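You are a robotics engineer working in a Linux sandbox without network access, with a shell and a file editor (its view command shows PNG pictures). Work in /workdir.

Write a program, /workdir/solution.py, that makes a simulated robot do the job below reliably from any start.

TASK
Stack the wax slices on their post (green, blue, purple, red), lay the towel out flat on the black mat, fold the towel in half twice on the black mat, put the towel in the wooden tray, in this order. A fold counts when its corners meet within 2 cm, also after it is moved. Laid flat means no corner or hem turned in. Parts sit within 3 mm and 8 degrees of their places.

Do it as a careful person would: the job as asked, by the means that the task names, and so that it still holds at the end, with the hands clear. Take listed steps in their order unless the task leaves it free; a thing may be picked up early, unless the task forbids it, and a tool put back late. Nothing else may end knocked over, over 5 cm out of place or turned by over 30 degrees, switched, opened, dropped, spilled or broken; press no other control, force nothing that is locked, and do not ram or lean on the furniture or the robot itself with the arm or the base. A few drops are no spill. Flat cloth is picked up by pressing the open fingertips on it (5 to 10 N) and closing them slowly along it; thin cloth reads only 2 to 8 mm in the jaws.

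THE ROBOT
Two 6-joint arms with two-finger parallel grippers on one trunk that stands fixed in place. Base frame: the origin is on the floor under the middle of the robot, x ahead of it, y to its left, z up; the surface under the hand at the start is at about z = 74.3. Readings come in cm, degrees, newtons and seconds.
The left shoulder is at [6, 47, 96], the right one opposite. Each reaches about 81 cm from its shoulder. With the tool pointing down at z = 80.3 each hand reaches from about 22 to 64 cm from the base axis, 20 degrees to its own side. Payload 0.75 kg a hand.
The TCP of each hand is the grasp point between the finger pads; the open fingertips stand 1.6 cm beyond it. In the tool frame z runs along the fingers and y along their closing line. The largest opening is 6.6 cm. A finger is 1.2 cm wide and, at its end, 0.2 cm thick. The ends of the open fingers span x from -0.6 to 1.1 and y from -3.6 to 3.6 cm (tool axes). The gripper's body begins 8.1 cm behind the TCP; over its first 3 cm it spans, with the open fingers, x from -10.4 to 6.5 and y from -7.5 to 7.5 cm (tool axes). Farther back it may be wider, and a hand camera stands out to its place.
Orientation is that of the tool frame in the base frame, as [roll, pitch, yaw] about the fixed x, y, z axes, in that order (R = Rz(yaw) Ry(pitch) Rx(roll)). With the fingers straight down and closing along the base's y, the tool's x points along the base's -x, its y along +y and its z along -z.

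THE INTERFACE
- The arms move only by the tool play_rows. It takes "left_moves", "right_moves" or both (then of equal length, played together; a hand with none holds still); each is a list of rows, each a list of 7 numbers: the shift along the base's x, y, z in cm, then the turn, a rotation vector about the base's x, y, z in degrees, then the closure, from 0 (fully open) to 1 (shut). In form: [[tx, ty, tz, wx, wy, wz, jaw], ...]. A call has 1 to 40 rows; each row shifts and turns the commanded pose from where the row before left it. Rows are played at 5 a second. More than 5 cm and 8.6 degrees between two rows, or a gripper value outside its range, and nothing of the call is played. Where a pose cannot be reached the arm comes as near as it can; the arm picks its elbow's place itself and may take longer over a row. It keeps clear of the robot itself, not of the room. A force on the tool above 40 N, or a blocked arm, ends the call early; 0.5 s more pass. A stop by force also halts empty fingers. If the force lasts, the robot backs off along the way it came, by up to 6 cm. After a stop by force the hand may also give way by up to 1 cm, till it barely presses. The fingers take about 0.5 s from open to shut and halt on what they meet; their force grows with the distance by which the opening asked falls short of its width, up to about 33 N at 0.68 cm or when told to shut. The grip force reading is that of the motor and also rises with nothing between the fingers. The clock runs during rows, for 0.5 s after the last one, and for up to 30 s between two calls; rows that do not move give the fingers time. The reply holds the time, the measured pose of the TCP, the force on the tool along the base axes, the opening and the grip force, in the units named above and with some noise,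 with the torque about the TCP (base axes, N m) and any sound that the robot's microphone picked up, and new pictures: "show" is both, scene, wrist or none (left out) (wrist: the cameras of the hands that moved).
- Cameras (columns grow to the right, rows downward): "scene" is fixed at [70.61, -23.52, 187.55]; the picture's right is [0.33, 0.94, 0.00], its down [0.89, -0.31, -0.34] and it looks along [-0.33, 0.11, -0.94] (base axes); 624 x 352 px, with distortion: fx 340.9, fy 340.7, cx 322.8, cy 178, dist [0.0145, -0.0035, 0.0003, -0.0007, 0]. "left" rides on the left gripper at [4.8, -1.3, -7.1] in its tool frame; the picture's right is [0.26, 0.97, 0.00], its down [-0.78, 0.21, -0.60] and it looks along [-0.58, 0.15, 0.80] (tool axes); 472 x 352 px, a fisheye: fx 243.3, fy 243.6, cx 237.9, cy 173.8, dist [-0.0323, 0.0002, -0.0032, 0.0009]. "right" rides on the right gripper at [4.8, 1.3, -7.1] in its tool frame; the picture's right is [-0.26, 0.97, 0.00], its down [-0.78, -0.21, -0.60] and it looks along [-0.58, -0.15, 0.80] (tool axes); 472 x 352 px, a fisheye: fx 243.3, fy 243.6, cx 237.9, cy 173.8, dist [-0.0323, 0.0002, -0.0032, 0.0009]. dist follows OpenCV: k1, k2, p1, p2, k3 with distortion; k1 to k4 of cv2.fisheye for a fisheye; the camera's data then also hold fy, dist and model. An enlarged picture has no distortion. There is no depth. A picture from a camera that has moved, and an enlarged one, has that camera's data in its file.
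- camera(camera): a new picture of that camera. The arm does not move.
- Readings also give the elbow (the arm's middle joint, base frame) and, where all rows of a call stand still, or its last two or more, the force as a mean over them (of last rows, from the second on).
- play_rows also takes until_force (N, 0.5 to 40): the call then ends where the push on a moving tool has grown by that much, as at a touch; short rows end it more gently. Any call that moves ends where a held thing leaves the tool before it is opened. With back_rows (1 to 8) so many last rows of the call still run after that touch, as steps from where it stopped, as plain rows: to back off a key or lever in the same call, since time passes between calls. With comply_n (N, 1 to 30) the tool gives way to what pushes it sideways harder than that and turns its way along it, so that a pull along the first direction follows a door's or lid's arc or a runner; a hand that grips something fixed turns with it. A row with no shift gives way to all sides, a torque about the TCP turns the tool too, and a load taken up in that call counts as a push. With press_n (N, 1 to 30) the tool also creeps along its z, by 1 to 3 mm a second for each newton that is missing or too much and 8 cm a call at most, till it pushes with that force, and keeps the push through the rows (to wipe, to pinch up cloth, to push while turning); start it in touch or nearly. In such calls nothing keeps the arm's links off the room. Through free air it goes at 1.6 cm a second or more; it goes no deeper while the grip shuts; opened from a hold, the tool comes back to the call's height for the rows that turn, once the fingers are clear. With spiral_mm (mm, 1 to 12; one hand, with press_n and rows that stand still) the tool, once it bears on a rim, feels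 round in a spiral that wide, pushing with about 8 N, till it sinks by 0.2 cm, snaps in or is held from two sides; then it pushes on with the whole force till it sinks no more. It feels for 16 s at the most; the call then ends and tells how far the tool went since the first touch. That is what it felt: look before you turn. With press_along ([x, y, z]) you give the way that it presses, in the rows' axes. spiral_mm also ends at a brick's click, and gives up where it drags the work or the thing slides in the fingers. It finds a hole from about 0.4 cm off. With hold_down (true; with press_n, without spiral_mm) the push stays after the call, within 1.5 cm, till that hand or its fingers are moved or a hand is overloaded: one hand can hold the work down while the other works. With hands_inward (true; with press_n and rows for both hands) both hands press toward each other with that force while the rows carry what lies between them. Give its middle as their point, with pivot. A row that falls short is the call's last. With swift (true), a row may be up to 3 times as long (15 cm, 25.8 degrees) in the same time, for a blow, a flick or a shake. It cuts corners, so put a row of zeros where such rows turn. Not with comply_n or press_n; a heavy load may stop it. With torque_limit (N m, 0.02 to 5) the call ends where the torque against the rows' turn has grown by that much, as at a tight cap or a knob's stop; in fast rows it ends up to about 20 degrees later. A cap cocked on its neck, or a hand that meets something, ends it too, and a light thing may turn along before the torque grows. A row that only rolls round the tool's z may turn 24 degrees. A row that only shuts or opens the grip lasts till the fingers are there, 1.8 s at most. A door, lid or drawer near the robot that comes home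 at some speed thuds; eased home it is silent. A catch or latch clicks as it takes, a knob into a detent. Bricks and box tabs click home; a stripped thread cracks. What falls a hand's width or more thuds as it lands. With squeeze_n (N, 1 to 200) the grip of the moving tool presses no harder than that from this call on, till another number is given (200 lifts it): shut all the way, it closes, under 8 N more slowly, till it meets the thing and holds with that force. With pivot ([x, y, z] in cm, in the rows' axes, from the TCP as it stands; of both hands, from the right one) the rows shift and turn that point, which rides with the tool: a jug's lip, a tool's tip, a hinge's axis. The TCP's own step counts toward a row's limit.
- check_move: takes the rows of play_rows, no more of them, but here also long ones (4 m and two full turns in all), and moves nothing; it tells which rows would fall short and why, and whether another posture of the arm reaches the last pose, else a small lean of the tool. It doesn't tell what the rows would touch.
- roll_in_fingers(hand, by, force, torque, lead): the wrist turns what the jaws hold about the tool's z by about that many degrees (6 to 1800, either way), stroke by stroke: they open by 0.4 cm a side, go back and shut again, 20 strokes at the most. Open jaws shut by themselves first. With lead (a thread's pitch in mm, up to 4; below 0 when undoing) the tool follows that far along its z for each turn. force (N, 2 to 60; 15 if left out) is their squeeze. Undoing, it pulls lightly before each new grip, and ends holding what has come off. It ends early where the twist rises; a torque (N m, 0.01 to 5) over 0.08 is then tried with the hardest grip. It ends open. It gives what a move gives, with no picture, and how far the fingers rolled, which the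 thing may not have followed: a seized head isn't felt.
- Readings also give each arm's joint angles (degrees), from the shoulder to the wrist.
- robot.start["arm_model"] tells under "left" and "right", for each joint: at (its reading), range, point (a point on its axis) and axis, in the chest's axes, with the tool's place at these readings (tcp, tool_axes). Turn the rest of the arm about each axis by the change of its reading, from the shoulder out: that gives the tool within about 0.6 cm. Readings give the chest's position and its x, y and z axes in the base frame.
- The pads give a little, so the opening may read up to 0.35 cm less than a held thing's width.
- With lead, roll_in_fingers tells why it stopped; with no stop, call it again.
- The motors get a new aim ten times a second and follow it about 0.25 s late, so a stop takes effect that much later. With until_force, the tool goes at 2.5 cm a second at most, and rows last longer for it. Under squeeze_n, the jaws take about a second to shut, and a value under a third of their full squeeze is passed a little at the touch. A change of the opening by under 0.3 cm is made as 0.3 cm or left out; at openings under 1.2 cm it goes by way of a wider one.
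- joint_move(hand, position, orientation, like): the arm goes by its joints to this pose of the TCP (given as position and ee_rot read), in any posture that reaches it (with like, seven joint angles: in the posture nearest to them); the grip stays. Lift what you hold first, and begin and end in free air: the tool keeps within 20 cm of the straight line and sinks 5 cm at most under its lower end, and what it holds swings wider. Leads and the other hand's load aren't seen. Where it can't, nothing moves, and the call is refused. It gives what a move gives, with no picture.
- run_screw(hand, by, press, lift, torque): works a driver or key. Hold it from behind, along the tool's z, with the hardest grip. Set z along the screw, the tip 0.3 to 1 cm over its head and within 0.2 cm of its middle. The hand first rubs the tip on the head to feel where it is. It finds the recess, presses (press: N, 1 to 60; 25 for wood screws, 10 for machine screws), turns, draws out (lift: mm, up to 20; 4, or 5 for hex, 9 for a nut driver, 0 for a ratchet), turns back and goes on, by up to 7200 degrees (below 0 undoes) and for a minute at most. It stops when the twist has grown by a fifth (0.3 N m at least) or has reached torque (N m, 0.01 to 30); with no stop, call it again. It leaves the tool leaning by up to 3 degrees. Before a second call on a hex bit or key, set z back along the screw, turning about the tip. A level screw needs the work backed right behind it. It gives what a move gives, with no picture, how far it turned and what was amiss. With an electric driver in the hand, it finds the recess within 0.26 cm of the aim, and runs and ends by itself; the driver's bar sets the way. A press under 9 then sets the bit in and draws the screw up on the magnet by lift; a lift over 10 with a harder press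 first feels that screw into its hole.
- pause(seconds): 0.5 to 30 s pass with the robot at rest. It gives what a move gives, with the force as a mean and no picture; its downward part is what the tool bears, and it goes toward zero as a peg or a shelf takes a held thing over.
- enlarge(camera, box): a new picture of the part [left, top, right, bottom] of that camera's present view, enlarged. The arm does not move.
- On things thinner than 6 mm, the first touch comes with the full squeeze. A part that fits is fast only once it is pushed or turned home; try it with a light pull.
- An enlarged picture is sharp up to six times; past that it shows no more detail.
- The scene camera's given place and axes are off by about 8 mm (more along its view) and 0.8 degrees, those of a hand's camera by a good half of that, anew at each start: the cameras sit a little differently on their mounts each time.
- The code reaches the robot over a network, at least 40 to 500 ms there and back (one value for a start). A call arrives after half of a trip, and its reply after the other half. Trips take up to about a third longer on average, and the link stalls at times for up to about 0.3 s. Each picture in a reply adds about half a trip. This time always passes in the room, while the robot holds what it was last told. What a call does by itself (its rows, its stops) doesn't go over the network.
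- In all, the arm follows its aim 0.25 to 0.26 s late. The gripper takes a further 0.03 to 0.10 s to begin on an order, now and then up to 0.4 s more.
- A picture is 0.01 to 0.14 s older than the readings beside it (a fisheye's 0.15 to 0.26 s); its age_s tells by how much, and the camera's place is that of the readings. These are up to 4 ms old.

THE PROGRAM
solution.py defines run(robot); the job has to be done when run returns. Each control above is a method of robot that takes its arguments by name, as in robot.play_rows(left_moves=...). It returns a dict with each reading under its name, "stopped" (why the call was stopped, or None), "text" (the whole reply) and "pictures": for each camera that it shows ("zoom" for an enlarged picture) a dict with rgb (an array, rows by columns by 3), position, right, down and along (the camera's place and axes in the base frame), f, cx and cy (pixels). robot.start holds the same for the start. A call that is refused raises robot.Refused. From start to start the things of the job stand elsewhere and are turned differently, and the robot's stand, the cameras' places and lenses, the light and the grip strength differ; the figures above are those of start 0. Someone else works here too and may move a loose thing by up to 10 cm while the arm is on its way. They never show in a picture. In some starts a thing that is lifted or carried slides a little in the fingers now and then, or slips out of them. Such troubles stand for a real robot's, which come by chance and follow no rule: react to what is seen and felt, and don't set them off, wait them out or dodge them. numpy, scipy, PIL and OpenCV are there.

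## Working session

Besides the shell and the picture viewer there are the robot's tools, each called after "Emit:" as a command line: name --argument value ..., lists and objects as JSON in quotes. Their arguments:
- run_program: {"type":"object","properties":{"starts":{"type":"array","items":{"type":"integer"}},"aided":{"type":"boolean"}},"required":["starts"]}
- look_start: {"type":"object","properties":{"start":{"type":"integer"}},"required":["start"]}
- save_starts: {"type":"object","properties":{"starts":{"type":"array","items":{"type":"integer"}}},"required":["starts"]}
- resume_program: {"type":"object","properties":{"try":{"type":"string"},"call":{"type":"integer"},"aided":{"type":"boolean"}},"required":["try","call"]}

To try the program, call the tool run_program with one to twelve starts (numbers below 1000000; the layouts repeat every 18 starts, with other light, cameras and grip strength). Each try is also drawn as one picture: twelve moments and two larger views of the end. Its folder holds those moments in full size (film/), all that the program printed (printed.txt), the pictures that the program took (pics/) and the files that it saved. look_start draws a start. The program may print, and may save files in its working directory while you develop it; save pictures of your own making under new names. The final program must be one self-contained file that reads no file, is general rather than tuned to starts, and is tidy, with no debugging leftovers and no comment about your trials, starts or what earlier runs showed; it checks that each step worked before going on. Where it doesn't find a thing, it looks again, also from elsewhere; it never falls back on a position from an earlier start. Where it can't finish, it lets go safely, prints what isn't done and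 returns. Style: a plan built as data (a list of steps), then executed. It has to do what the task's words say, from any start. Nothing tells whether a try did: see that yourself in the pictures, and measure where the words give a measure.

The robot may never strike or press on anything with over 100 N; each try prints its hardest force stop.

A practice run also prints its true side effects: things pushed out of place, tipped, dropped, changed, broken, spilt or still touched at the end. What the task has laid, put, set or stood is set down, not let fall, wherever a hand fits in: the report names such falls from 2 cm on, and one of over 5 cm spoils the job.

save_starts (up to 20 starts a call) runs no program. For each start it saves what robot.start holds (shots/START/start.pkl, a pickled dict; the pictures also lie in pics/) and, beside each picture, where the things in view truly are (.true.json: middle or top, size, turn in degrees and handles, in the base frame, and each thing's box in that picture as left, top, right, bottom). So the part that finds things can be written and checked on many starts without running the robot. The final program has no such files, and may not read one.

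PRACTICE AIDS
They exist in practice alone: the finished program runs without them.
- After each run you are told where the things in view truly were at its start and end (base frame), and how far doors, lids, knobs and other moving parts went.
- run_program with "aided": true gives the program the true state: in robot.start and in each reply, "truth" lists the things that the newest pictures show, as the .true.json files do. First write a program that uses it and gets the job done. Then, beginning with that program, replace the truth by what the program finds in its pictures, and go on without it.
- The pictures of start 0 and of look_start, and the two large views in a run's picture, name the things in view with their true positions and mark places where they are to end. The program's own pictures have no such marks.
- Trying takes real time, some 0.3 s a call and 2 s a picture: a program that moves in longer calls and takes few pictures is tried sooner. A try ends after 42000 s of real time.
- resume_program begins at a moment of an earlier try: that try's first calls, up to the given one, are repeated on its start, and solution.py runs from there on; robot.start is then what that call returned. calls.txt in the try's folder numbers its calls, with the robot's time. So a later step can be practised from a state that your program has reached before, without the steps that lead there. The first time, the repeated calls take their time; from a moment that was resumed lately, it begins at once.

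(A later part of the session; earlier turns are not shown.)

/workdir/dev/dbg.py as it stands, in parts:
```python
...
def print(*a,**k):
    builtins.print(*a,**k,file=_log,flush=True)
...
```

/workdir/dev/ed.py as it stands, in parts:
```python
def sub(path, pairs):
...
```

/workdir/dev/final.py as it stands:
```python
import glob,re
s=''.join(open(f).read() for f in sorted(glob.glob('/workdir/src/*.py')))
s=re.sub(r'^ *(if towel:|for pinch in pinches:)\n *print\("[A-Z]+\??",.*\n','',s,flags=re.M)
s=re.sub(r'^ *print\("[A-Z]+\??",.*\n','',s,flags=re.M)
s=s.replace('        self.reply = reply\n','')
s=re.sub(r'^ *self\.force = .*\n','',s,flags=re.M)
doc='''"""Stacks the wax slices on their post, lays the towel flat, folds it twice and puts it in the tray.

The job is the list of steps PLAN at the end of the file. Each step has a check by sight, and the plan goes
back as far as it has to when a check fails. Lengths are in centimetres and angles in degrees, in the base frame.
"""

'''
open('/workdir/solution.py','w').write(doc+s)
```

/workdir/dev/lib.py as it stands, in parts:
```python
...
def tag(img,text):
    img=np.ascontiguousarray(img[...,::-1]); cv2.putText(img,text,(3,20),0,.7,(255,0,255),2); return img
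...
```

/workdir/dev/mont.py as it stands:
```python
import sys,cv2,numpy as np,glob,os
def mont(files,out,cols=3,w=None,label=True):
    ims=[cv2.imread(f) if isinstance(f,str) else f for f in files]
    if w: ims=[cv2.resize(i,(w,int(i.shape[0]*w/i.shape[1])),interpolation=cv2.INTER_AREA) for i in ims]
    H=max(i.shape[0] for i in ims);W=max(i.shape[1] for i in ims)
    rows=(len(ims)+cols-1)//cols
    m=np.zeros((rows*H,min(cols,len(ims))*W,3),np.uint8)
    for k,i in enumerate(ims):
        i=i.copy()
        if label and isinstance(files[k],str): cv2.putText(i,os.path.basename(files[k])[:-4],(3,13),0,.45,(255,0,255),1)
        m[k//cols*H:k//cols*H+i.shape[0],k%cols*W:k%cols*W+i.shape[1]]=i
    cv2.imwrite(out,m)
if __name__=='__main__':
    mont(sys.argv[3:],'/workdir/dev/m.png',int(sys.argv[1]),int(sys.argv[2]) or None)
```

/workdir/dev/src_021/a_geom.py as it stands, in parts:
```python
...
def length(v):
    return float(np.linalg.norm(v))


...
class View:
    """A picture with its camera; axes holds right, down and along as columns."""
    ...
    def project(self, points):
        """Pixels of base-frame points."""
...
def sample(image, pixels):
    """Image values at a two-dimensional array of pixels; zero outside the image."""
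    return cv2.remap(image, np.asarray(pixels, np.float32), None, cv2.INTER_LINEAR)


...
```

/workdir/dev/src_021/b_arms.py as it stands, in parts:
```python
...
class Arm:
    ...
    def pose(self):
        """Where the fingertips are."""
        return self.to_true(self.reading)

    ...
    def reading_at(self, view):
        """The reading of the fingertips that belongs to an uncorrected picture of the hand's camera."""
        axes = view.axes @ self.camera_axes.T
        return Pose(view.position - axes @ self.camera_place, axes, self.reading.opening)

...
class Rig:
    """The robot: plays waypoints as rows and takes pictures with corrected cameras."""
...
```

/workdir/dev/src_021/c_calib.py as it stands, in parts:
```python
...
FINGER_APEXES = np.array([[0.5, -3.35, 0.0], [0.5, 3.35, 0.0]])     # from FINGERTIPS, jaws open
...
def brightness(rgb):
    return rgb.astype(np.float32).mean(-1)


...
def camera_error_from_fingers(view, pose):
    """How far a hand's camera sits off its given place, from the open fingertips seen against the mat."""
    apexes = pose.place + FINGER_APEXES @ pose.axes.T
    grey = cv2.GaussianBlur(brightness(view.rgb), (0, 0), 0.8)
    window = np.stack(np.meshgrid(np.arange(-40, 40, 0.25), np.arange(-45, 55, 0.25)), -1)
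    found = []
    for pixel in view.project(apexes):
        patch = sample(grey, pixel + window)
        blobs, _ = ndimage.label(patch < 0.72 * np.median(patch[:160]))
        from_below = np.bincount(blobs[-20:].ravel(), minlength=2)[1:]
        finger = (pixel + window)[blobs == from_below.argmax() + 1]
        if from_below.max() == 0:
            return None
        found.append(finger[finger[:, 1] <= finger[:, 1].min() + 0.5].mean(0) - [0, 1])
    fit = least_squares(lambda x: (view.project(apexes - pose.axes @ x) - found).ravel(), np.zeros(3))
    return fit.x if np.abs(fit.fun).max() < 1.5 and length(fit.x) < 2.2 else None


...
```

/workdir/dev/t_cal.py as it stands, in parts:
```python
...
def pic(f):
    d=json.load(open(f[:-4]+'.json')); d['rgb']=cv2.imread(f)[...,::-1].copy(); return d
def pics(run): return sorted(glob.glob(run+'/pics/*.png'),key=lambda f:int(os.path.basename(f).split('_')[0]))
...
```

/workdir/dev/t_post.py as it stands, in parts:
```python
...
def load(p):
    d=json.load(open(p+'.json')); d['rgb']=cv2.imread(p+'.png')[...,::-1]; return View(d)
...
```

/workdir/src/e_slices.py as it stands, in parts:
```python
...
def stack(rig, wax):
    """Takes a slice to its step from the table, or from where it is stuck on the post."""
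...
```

View /workdir/dev/m.png

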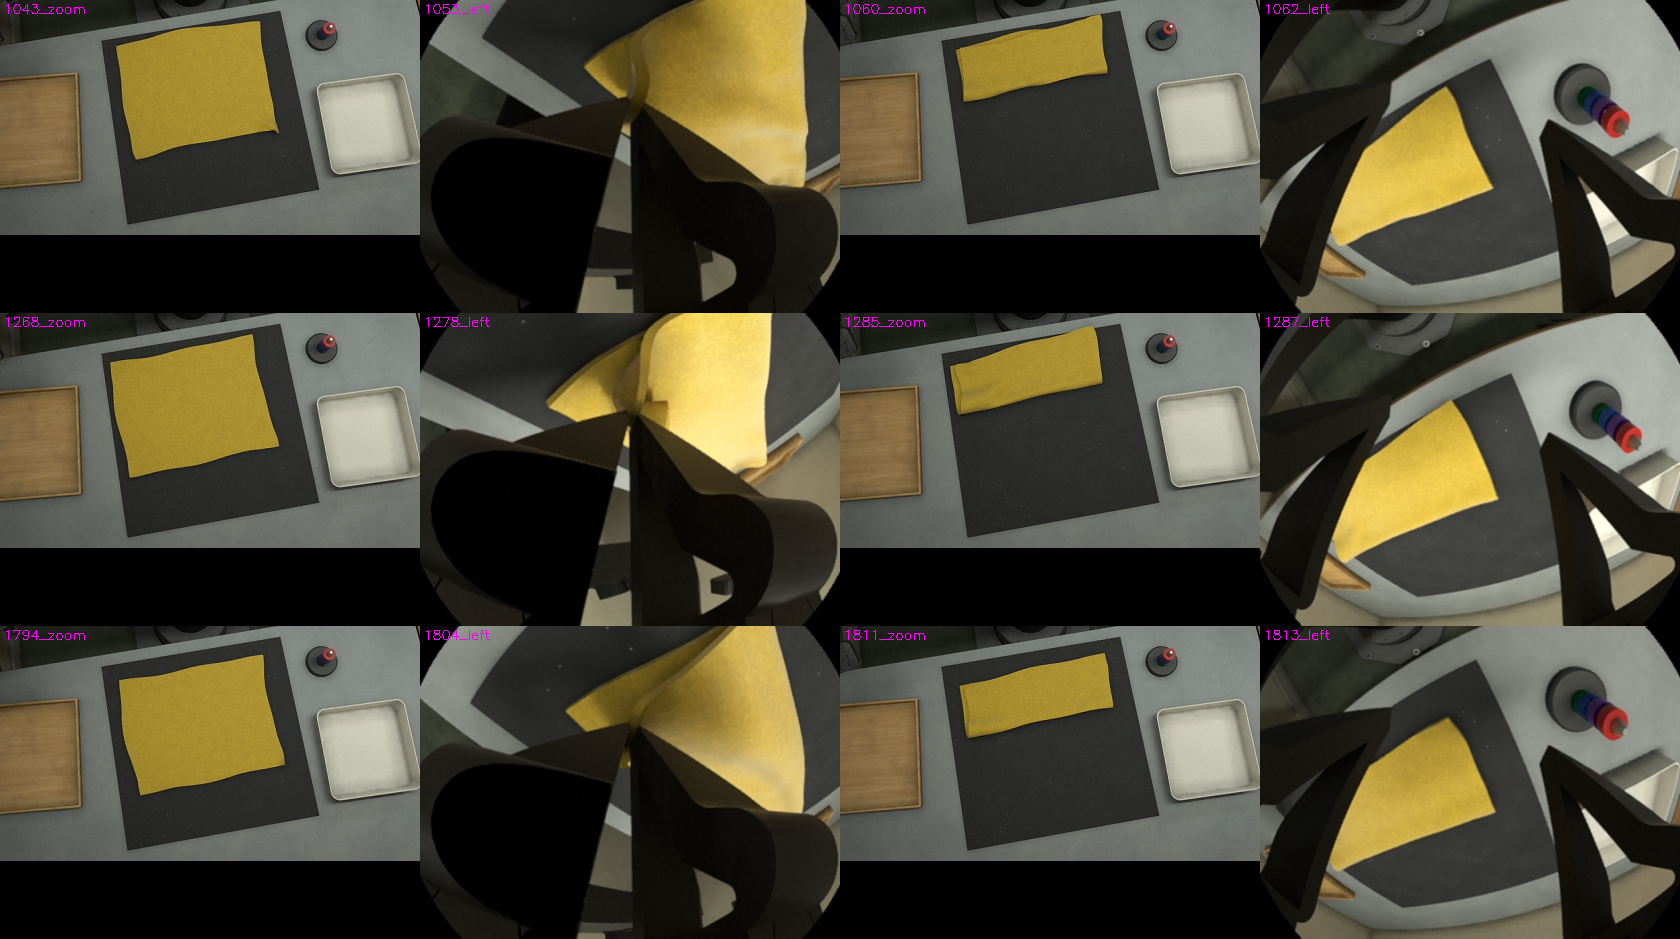

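Emit:
save_starts --starts '[108,109,111,112,113,114,116,117,118,119]'

```text
shots/108: start.pkl, pics/000_scene.true.json, pics/000_right.true.json, pics/000_left.true.json
shots/109: start.pkl, pics/000_scene.true.json, pics/000_right.true.json, pics/000_left.true.json
shots/111: start.pkl, pics/000_scene.true.json, pics/000_right.true.json, pics/000_left.true.json
shots/112: start.pkl, pics/000_scene.true.json, pics/000_right.true.json, pics/000_left.true.json
shots/113: start.pkl, pics/000_scene.true.json, pics/000_right.true.json, pics/000_left.true.json
shots/114: start.pkl, pics/000_scene.true.json, pics/000_right.true.json, pics/000_left.true.json
shots/116: start.pkl, pics/000_scene.true.json, pics/000_right.true.json, pics/000_left.true.json
shots/117: start.pkl, pics/000_scene.true.json, pics/000_right.true.json, pics/000_left.true.json
shots/118: start.pkl, pics/000_scene.true.json, pics/000_right.true.json, pics/000_left.true.json
shots/119: start.pkl, pics/000_scene.true.json, pics/000_right.true.json, pics/000_left.true.json
```

```bash
cd /workdir/dev; cat > t_fi.py <<'E'
from t_cal import *
import lib
ims=[]
for n in range(108,120):
    run=f'/workdir/runs/022_start{n}'; start=pickle.load(open(f'/workdir/shots/{n}/start.pkl','rb')); rig=Rig(types.SimpleNamespace(start=start)); P=pics(run)[4:12]
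    for arm,fs in zip(rig.arms,(P[:4],P[4:])):
        out=[]
        for f in fs:
            v=View(pic(f)); pose=arm.reading_at(v); e=camera_error_from_fingers(v,pose); out.append(e)
            if (n,arm.name) in ((110,'left'),(115,'right'),(112,'left')):
                im=v.rgb[...,::-1].copy()
                for p in v.project(pose.place+FINGER_APEXES@pose.axes.T): cv2.drawMarker(im,tuple(np.int32(p)),(0,0,255),0,8)
                ims.append(im)
        print(n,arm.name,*out)
mont(ims,'m.png',4,420)
E
python3 -W ignore t_fi.py
```

```text
108 left [-0.69  0.31  1.06] [-0.7   0.31  1.08] [-0.68  0.3   1.04] [-0.69  0.31  1.05]
108 right [-0.48 -0.34  0.38] [-0.48 -0.33  0.36] [-0.48 -0.33  0.36] [-0.45 -0.33  0.34]
109 left [-0.55  0.33  1.06] [-0.55  0.31  1.01] [-0.52  0.29  0.97] [-0.52  0.29  0.97]
109 right [-0.11 -0.23  0.52] [-0.14 -0.23  0.56] [-0.1  -0.24  0.51] [-0.11 -0.23  0.51]
110 left None None None None
110 right [ 0.42  0.23 -0.02] [ 0.4   0.23 -0.02] [ 0.42  0.25 -0.03] [ 0.41  0.25 -0.03]
111 left [ 0.69 -0.32 -0.24] [ 0.69 -0.32 -0.24] [ 0.7  -0.29 -0.29] [ 0.72 -0.29 -0.32]
111 right [ 0.19  0.01 -0.  ] [0.17 0.01 0.01] [ 0.19  0.01 -0.  ] [ 0.19 -0.    0.02]
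112 left [ 0.85 -0.08 -0.36] [ 0.83 -0.09 -0.29] [ 0.85 -0.08 -0.37] [ 0.87 -0.08 -0.4 ]
112 right [-0.04  0.04  0.07] [-0.06  0.04  0.09] [-0.04  0.06  0.05] [-0.03  0.04  0.06]
113 left [-0.22  0.16 -0.4 ] [-0.23  0.18 -0.35] [-0.22  0.2  -0.34] [-0.21  0.18 -0.37]
113 right [ 0.21 -0.02  0.3 ] [ 0.2  -0.03  0.34] [ 0.21 -0.04  0.32] [ 0.23 -0.04  0.31]
114 left [ 0.04  0.26 -0.46] [ 0.04  0.26 -0.49] [ 0.05  0.26 -0.46] [ 0.04  0.27 -0.46]
114 right [-0.65 -0.27 -0.12] [-0.65 -0.26 -0.13] [-0.64 -0.27 -0.15] [-0.65 -0.3  -0.08]
115 left [-0.07  0.32  0.09] [-0.07  0.29  0.17] [-0.06  0.31  0.12] [-0.07  0.33  0.12]
115 right None None None None
116 left [ 0.37  0.04 -0.35] [ 0.35  0.04 -0.31] [ 0.38  0.03 -0.37] [ 0.37  0.04 -0.33]
116 right [-0.22  0.15 -0.16] [-0.24  0.13 -0.13] [-0.22  0.14 -0.15] [-0.21  0.15 -0.18]
117 left [-0.24  0.38  0.23] [-0.25  0.38  0.24] [-0.23  0.39  0.25] [-0.23  0.37  0.2 ]
117 right [0.04 0.06 0.45] [0.03 0.06 0.45] [0.03 0.06 0.48] [0.05 0.06 0.41]
118 left [-0.46  0.5   0.58] [-0.47  0.49  0.55] [-0.47  0.51  0.51] [-0.47  0.51  0.5 ]
118 right [-0.04  0.16  0.25] [-0.06  0.15  0.27] [-0.05  0.16  0.24] [-0.04  0.14  0.25]
119 left [-0.39  0.18  0.64] [-0.39  0.17  0.65] [-0.38  0.17  0.66] [-0.38  0.17  0.66]
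119 right [-0.24 -0.05  0.06] [-0.24 -0.06  0.04] [-0.22 -0.06  0.03] [-0.22 -0.05  0.04]
```

View /workdir/dev/m.png

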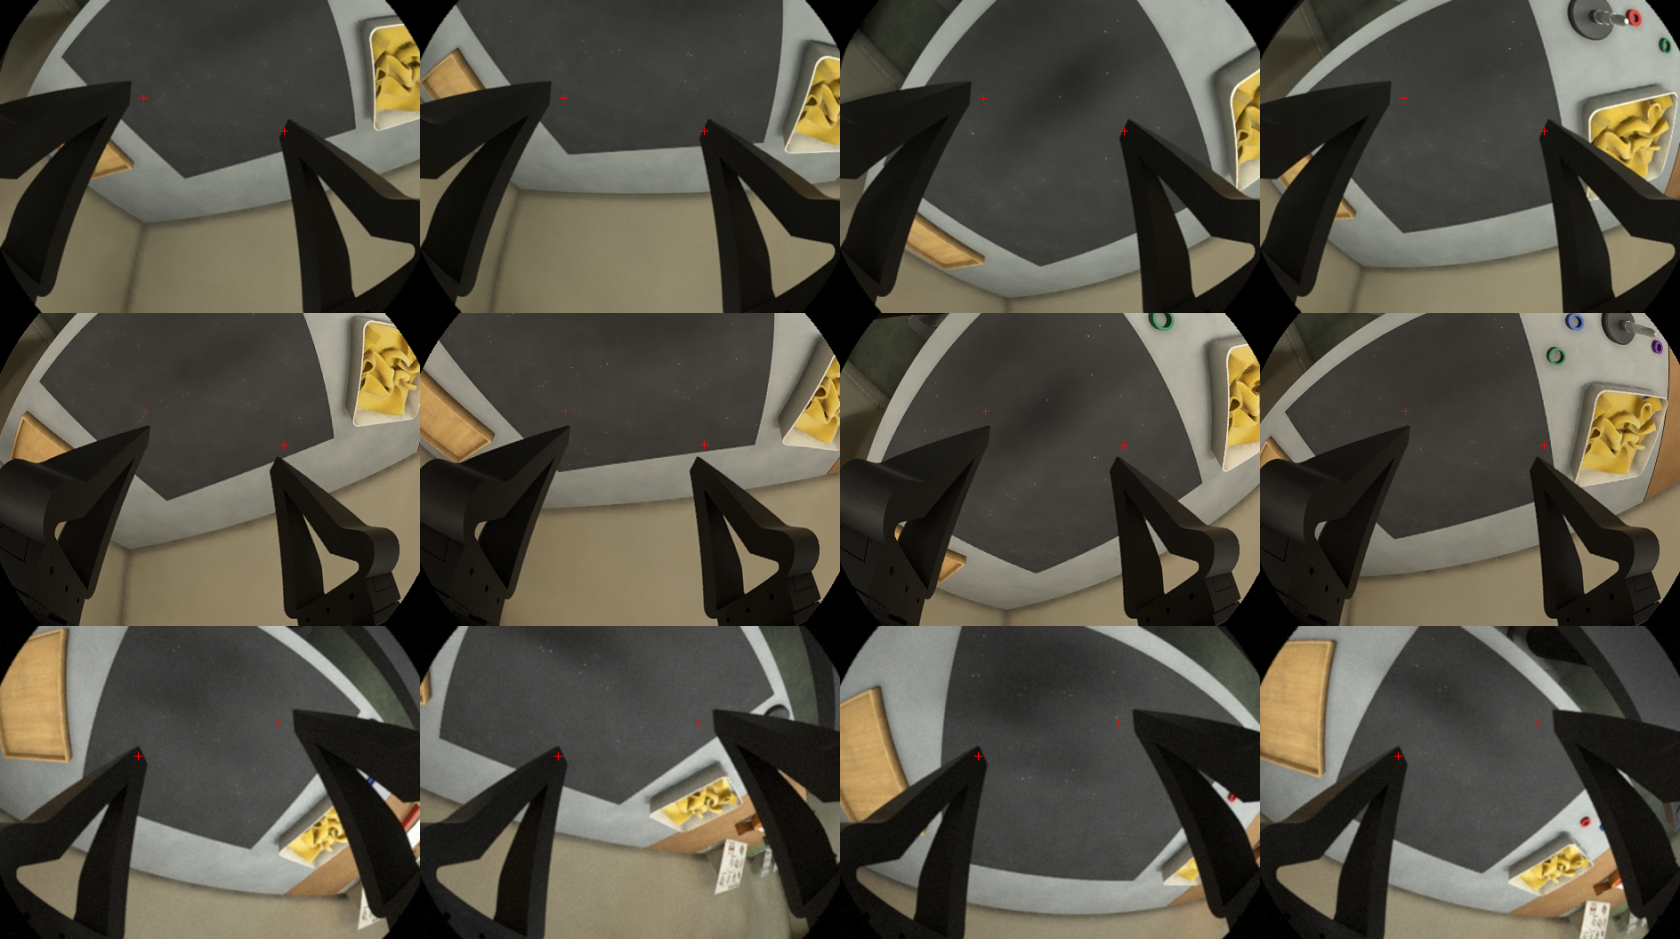

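Emit:
save_starts --starts '[200,201,202,203,204,205,206,207,208,209,210,211,212,213,214,215,216,217,218,219]'

```text
shots/200: start.pkl, pics/000_scene.true.json, pics/000_right.true.json, pics/000_left.true.json
shots/201: start.pkl, pics/000_scene.true.json, pics/000_right.true.json, pics/000_left.true.json
shots/202: start.pkl, pics/000_scene.true.json, pics/000_right.true.json, pics/000_left.true.json
shots/203: start.pkl, pics/000_scene.true.json, pics/000_right.true.json, pics/000_left.true.json
shots/204: start.pkl, pics/000_scene.true.json, pics/000_right.true.json, pics/000_left.true.json
shots/205: start.pkl, pics/000_scene.true.json, pics/000_right.true.json, pics/000_left.true.json
shots/206: start.pkl, pics/000_scene.true.json, pics/000_right.true.json, pics/000_left.true.json
shots/207: start.pkl, pics/000_scene.true.json, pics/000_right.true.json, pics/000_left.true.json
shots/208: start.pkl, pics/000_scene.true.json, pics/000_right.true.json, pics/000_left.true.json
shots/209: start.pkl, pics/000_scene.true.json, pics/000_right.true.json, pics/000_left.true.json
shots/210: start.pkl, pics/000_scene.true.json, pics/000_right.true.json, pics/000_left.true.json
shots/211: start.pkl, pics/000_scene.true.json, pics/000_right.true.json, pics/000_left.true.json
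shots/212: start.pkl, pics/000_scene.true.json, pics/000_right.true.json, pics/000_left.true.json
shots/213: start.pkl, pics/000_scene.true.json, pics/000_right.true.json, pics/000_left.true.json
shots/214: start.pkl, pics/000_scene.true.json, pics/000_right.true.json, pics/000_left.true.json
shots/215: start.pkl, pics/000_scene.true.json, pics/000_right.true.json, pics/000_left.true.json
shots/216: start.pkl, pics/000_scene.true.json, pics/000_right.true.json, pics/000_left.true.json
shots/217: start.pkl, pics/000_scene.true.json, pics/000_right.true.json, pics/000_left.true.json
shots/218: start.pkl, pics/000_scene.true.json, pics/000_right.true.json, pics/000_left.true.json
shots/219: start.pkl, pics/000_scene.true.json, pics/000_right.true.json, pics/000_left.true.json
```

Emit:
save_starts --starts '[220,221,222,223,224,225,226,227,228,229,230,231,232,233,234,235,236,237,238,239]'

```text
shots/220: start.pkl, pics/000_scene.true.json, pics/000_right.true.json, pics/000_left.true.json
shots/221: start.pkl, pics/000_scene.true.json, pics/000_right.true.json, pics/000_left.true.json
shots/222: start.pkl, pics/000_scene.true.json, pics/000_right.true.json, pics/000_left.true.json
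shots/223: start.pkl, pics/000_scene.true.json, pics/000_right.true.json, pics/000_left.true.json
shots/224: start.pkl, pics/000_scene.true.json, pics/000_right.true.json, pics/000_left.true.json
shots/225: start.pkl, pics/000_scene.true.json, pics/000_right.true.json, pics/000_left.true.json
shots/226: start.pkl, pics/000_scene.true.json, pics/000_right.true.json, pics/000_left.true.json
shots/227: start.pkl, pics/000_scene.true.json, pics/000_right.true.json, pics/000_left.true.json
shots/228: start.pkl, pics/000_scene.true.json, pics/000_right.true.json, pics/000_left.true.json
shots/229: start.pkl, pics/000_scene.true.json, pics/000_right.true.json, pics/000_left.true.json
shots/230: start.pkl, pics/000_scene.true.json, pics/000_right.true.json, pics/000_left.true.json
shots/231: start.pkl, pics/000_scene.true.json, pics/000_right.true.json, pics/000_left.true.json
shots/232: start.pkl, pics/000_scene.true.json, pics/000_right.true.json, pics/000_left.true.json
shots/233: start.pkl, pics/000_scene.true.json, pics/000_right.true.json, pics/000_left.true.json
shots/234: start.pkl, pics/000_scene.true.json, pics/000_right.true.json, pics/000_left.true.json
shots/235: start.pkl, pics/000_scene.true.json, pics/000_right.true.json, pics/000_left.true.json
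shots/236: start.pkl, pics/000_scene.true.json, pics/000_right.true.json, pics/000_left.true.json
shots/237: start.pkl, pics/000_scene.true.json, pics/000_right.true.json, pics/000_left.true.json
shots/238: start.pkl, pics/000_scene.true.json, pics/000_right.true.json, pics/000_left.true.json
shots/239: start.pkl, pics/000_scene.true.json, pics/000_right.true.json, pics/000_left.true.json
```

```bash
cd /workdir/dev; cat > t_fi2.py <<'E'
from t_cal import *
def tips(view,pose,k):
    apexes = pose.place + FINGER_APEXES @ pose.axes.T
    grey = cv2.GaussianBlur(brightness(view.rgb), (0, 0), 0.8)
    window = np.stack(np.meshgrid(np.arange(-40, 40, 0.25), np.arange(-45, 55, 0.25)), -1)
    found = []
    for pixel,side in zip(view.project(apexes),(1,-1)):
        patch = sample(grey, pixel + window)
        blobs, _ = ndimage.label(patch < 0.72 * np.median(patch[:160]))
        from_below = np.bincount(blobs[-20:].ravel(), minlength=2)[1:]
        finger = (pixel + window)[blobs == from_below.argmax() + 1]
        if from_below.max() == 0: return np.full(3,np.nan),9,[]
        out=finger@[k*side,-1]
        found.append(finger[out>=out.max()-0.5].mean(0) - [0, 1])
    fit = least_squares(lambda x: (view.project(apexes - pose.axes @ x) - found).ravel(), np.zeros(3))
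    return fit.x,np.abs(fit.fun).max(),found
if __name__=='__main__':
  for n in range(108,120):
    run=f'/workdir/runs/022_start{n}'; start=pickle.load(open(f'/workdir/shots/{n}/start.pkl','rb')); rig=Rig(types.SimpleNamespace(start=start)); P=pics(run)[4:12]
    for arm,fs in zip(rig.arms,(P[:4],P[4:])):
        V=[View(pic(f)) for f in fs]; o=''
        for k in (0,.25,.45):
            R=[tips(v,arm.reading_at(v),k) for v in V]; o+=f' | {np.median([r[0] for r in R],0)} r {np.median([r[1] for r in R]):.1f}'
        s=tips(View(start['pictures'][arm.name]),arm.reading,.25)
        print(n,arm.name[0],o,'start',s[0],round(s[1],1))
E
python3 -W ignore t_fi2.py
```

```text
108 l  | [-0.69  0.31  1.05] r 0.2 | [-0.64  0.27  0.93] r 0.4 | [-0.62  0.25  0.89] r 0.5 start [-0.64  0.26  0.92] 0.0
108 r  | [-0.48 -0.33  0.36] r 0.8 | [-0.42 -0.29  0.23] r 1.0 | [-0.4  -0.28  0.19] r 1.0 start [-0.43 -0.29  0.25] 1.0
109 l  | [-0.53  0.3   0.99] r 0.1 | [-0.48  0.25  0.85] r 0.3 | [-0.46  0.24  0.82] r 0.4 start [ 0.75 -1.83 -2.37] 43.6
109 r  | [-0.11 -0.23  0.52] r 0.3 | [-0.07 -0.2   0.41] r 0.5 | [-0.05 -0.19  0.37] r 0.6 start [-0.07 -0.19  0.39] 0.5
110 l  | [nan nan nan] r 9.0 | [nan nan nan] r 9.0 | [nan nan nan] r 9.0 start [ 2.26 -1.87 -3.05] 27.6
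110 r  | [ 0.41  0.24 -0.02] r 0.4 | [ 0.47  0.27 -0.14] r 0.6 | [ 0.49  0.29 -0.19] r 0.6 start [ 0.46  0.28 -0.13] 0.6
111 l  | [ 0.7  -0.3  -0.27] r 0.7 | [ 0.75 -0.34 -0.39] r 0.9 | [ 0.78 -0.35 -0.43] r 0.9 start [0.11 0.09 0.26] 6.2
111 r  | [0.19 0.01 0.01] r 0.7 | [ 0.24  0.05 -0.12] r 0.9 | [ 0.27  0.06 -0.18] r 1.0 start [ 0.23  0.05 -0.11] 0.9
112 l  | [ 0.85 -0.08 -0.36] r 0.5 | [ 0.9  -0.1  -0.46] r 0.6 | [ 0.92 -0.11 -0.49] r 0.6 start [-1.15  1.02  1.37] 26.0
112 r  | [-0.04  0.04  0.06] r 1.1 | [ 0.01  0.09 -0.06] r 1.2 | [ 0.04  0.11 -0.12] r 1.3 start [ 0.02  0.1  -0.08] 1.2
113 l  | [-0.22  0.18 -0.36] r 0.2 | [-0.16  0.13 -0.53] r 0.1 | [-0.13  0.11 -0.59] r 0.2 start [-1.17  0.   -1.34] 10.2
113 r  | [ 0.21 -0.03  0.32] r 0.5 | [0.27 0.01 0.18] r 0.3 | [0.29 0.02 0.14] r 0.2 start [ 0.39  1.12 -2.21] 16.8
114 l  | [ 0.04  0.26 -0.46] r 0.3 | [ 0.1   0.21 -0.63] r 0.0 | [ 0.13  0.2  -0.67] r 0.1 start [ 0.9  -0.98 -3.21] 4.8
114 r  | [-0.65 -0.27 -0.13] r 0.1 | [-0.6  -0.22 -0.28] r 0.3 | [-0.57 -0.21 -0.34] r 0.4 start [-0.6  -0.21 -0.3 ] 0.2
115 l  | [-0.07  0.32  0.12] r 0.2 | [-0.    0.27 -0.04] r 0.1 | [ 0.02  0.25 -0.09] r 0.2 start [-0.02  0.26 -0.05] 0.2
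115 r  | [nan nan nan] r 9.0 | [nan nan nan] r 9.0 | [nan nan nan] r 9.0 start [nan nan nan] 9
116 l  | [ 0.37  0.04 -0.34] r 0.1 | [ 0.42  0.01 -0.46] r 0.3 | [ 0.44 -0.   -0.5 ] r 0.4 start [-2.16  0.41  0.75] 5.2
116 r  | [-0.22  0.14 -0.15] r 0.2 | [-0.17  0.19 -0.29] r 0.4 | [-0.15  0.2  -0.34] r 0.5 start [-0.18  0.2  -0.28] 0.3
117 l  | [-0.24  0.38  0.24] r 0.4 | [-0.18  0.33  0.08] r 0.6 | [-0.15  0.32  0.03] r 0.7 start [-0.17  0.31  0.06] 0.7
117 r  | [0.04 0.06 0.45] r 0.4 | [0.09 0.1  0.34] r 0.2 | [0.11 0.11 0.29] r 0.2 start [0.07 0.1  0.35] 0.2
118 l  | [-0.47  0.5   0.53] r 0.4 | [-0.42  0.46  0.4 ] r 0.6 | [-0.39  0.45  0.34] r 0.6 start [ 2.95 -1.92 -3.66] 22.2
118 r  | [-0.04  0.16  0.25] r 0.3 | [0.01 0.2  0.1 ] r 0.6 | [0.03 0.22 0.05] r 0.6 start [0.   0.21 0.12] 0.6
119 l  | [-0.38  0.17  0.66] r 0.2 | [-0.34  0.13  0.53] r 0.3 | [-0.31  0.11  0.48] r 0.4 start [-1.78  0.39  0.46] 11.0
119 r  | [-0.23 -0.06  0.04] r 0.1 | [-0.16  0.01 -0.14] r 0.4 | [-0.14  0.03 -0.19] r 0.5 start [-0.12  0.25  1.22] 16.3
```

```bash
cd /workdir/dev; cat > ed24.py <<'E'
from ed import sub
sub('c_calib.py',[(('    window = np.stack(np.meshgrid(np.arange(-40, 40, 0.25)','    fit = least_squares(lambda x: (view.project(apexes'),'''    window = np.stack(np.meshgrid(np.arange(-48, 48, 0.25), np.arange(-55, 55, 0.25)), -1)
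    found = []
    for pixel, inward in zip(view.project(apexes), (1, -1)):
        patch = sample(grey, pixel + window)
        blobs, _ = ndimage.label(patch < 0.72 * np.percentile(patch[:200], 40))
        finger = (pixel + window)[blobs == np.bincount(blobs.ravel(), minlength=2)[1:].argmax() + 1]
        if not finger.size:
            return None
        ahead = finger @ [0.25 * inward, -1]
        found.append(finger[ahead >= ahead.max() - 0.5].mean(0) - [0.9 * inward, 1])
'''),('np.abs(fit.fun).max() < 1.5 and length(fit.x) < 2.2','np.abs(fit.fun).max() < 3 and length(fit.x) < 3')])
E
python3 ed24.py; python3 -W ignore t_fi.py; cat > t_fi3.py <<'E'
from t_cal import *
bad=[];E=[]
for d in sorted(glob.glob('/workdir/shots/*')):
    start=pickle.load(open(d+'/start.pkl','rb')); rig=Rig(types.SimpleNamespace(start=start)); arm=rig.right
    v=View(start['pictures']['right']); e=camera_error_from_fingers(v,arm.reading)
    if e is None: bad.append(tag(v.rgb,d[-3:]))
    else: E.append(e)
E=np.array(E); print(len(E),len(bad),E.mean(0),E.std(0),E[np.linalg.norm(E,axis=1)>1.2])
mont(bad,'m.png',6,280)
E
python3 -W ignore t_fi3.py
```

```text
108 left [-0.68  0.28  1.01] [-0.69  0.28  1.02] [-0.68  0.27  1.02] [-0.68  0.28  1.03]
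108 right [-0.46 -0.3   0.33] [-0.48 -0.31  0.34] [-0.47 -0.31  0.34] [-0.45 -0.3   0.32]
109 left [-0.52  0.25  0.94] [-0.53  0.26  0.94] [-0.51  0.26  0.96] [-0.51  0.25  0.94]
109 right [-0.11 -0.2   0.5 ] [-0.13 -0.21  0.51] [-0.11 -0.21  0.52] [-0.1  -0.21  0.49]
110 left [-1.04  0.52  0.85] [-1.05  0.52  0.87] [-1.03  0.52  0.85] [-1.04  0.53  0.87]
110 right [ 0.41  0.26 -0.02] [ 0.41  0.25 -0.03] [ 0.42  0.26 -0.02] [ 0.42  0.26 -0.03]
111 left [ 0.68 -0.34 -0.24] [ 0.68 -0.33 -0.23] [ 0.7  -0.32 -0.3 ] [ 0.72 -0.32 -0.33]
111 right [ 0.2   0.04 -0.03] [ 0.18  0.04 -0.01] [ 0.18  0.03 -0.01] [ 0.2   0.03 -0.02]
112 left [ 0.84 -0.08 -0.34] [ 0.81 -0.09 -0.26] [ 0.85 -0.09 -0.36] [ 0.85 -0.08 -0.35]
112 right [-0.04  0.07  0.04] [-0.05  0.08  0.05] [-0.04  0.08  0.04] [-0.03  0.07  0.04]
113 left [-0.22  0.15 -0.41] [-0.22  0.15 -0.4 ] [-0.19  0.13 -0.42] [-0.19  0.13 -0.45]
113 right [ 0.21 -0.01  0.3 ] [ 0.2  -0.01  0.32] [ 0.22 -0.    0.29] [ 0.23 -0.01  0.28]
114 left [ 0.05  0.23 -0.5 ] [ 0.04  0.23 -0.51] [ 0.07  0.21 -0.53] [ 0.05  0.23 -0.51]
114 right [-0.63 -0.23 -0.18] [-0.65 -0.23 -0.17] [-0.63 -0.23 -0.19] [-0.62 -0.22 -0.2 ]
115 left [-0.05  0.28  0.04] [-0.07  0.26  0.15] [-0.04  0.27  0.07] [-0.05  0.28  0.06]
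115 right [-0.89 -0.61  0.8 ] [-0.9  -0.6   0.81] [-0.89 -0.6   0.8 ] [-0.88 -0.6   0.79]
116 left [ 0.36  0.02 -0.36] [ 0.35  0.02 -0.33] [ 0.37  0.02 -0.35] [ 0.36  0.02 -0.33]
116 right [-0.22  0.18 -0.19] [-0.24  0.17 -0.17] [-0.2   0.19 -0.21] [-0.21  0.17 -0.18]
117 left [-0.23  0.34  0.19] [-0.24  0.35  0.21] [-0.21  0.34  0.19] [-0.23  0.34  0.19]
117 right [0.04 0.09 0.45] [0.02 0.07 0.44] [0.04 0.08 0.46] [0.04 0.08 0.42]
118 left [-0.45  0.47  0.54] [-0.47  0.45  0.51] [-0.45  0.46  0.45] [-0.45  0.47  0.46]
118 right [-0.04  0.19  0.23] [-0.04  0.19  0.2 ] [-0.04  0.19  0.21] [-0.02  0.19  0.19]
119 left [-0.38  0.14  0.6 ] [-0.39  0.14  0.63] [-0.37  0.13  0.62] [-0.37  0.13  0.63]
119 right [-0.22  0.   -0.02] [-0.21 -0.01 -0.04] [-0.21 -0.01 -0.01] [-0.2  -0.01 -0.02]
66 4 [-0.24 -0.11  0.32] [0.4  0.26 0.48] [[-0.88 -0.59  0.77]
 [-0.7  -0.49  1.  ]
 [-0.14 -0.16  1.22]
 [-0.93 -0.14  1.44]
 [-0.62  0.19  1.14]
 [-0.71 -0.43  0.99]
 [-1.03 -0.15  1.36]
 [-1.18 -0.18  1.02]
 [-0.66 -0.39  1.07]]
```

View /workdir/dev/m.png

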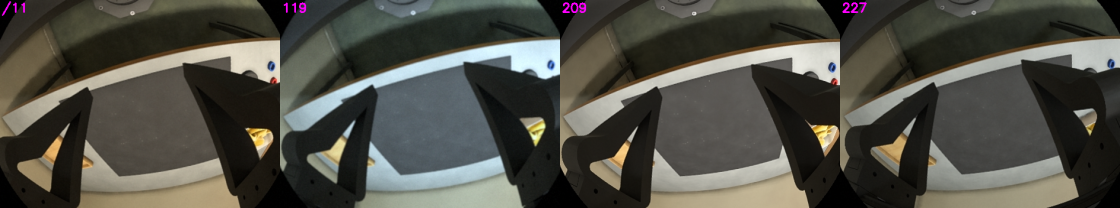

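```bash
cd /workdir; ls; wc -l src/*.py; cd dev; python3 final.py; wc -l ../solution.py; grep -c "print(" ../solution.py; awk 'length>120' ../solution.py | wc -l; diff final_022.py ../solution.py
```

```text
__pycache__
dev
pics
runs
shots
solution.py
src
start0
  161 src/a_geom.py
  307 src/b_arms.py
  165 src/c_calib.py
  109 src/d_outline.py
  122 src/d_tips.py
  282 src/e_slices.py
  523 src/f_towel.py
   61 src/g_plan.py
 1730 total
1711 ../solution.py
4
0
552c552
<     window = np.stack(np.meshgrid(np.arange(-40, 40, 0.25), np.arange(-45, 55, 0.25)), -1)
---
>     window = np.stack(np.meshgrid(np.arange(-48, 48, 0.25), np.arange(-55, 55, 0.25)), -1)
554c554
<     for pixel in view.project(apexes):
---
>     for pixel, inward in zip(view.project(apexes), (1, -1)):
556,559c556,558
<         blobs, _ = ndimage.label(patch < 0.72 * np.median(patch[:160]))
<         from_below = np.bincount(blobs[-20:].ravel(), minlength=2)[1:]
<         finger = (pixel + window)[blobs == from_below.argmax() + 1]
<         if from_below.max() == 0:
---
>         blobs, _ = ndimage.label(patch < 0.72 * np.percentile(patch[:200], 40))
>         finger = (pixel + window)[blobs == np.bincount(blobs.ravel(), minlength=2)[1:].argmax() + 1]
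>         if not finger.size:
561c560,561
<         found.append(finger[finger[:, 1] <= finger[:, 1].min() + 0.5].mean(0) - [0, 1])
---
>         ahead = finger @ [0.25 * inward, -1]
>         found.append(finger[ahead >= ahead.max() - 0.5].mean(0) - [0.9 * inward, 1])
563c563
<     return fit.x if np.abs(fit.fun).max() < 1.5 and length(fit.x) < 2.2 else None
---
>     return fit.x if np.abs(fit.fun).max() < 3 and length(fit.x) < 3 else None
```

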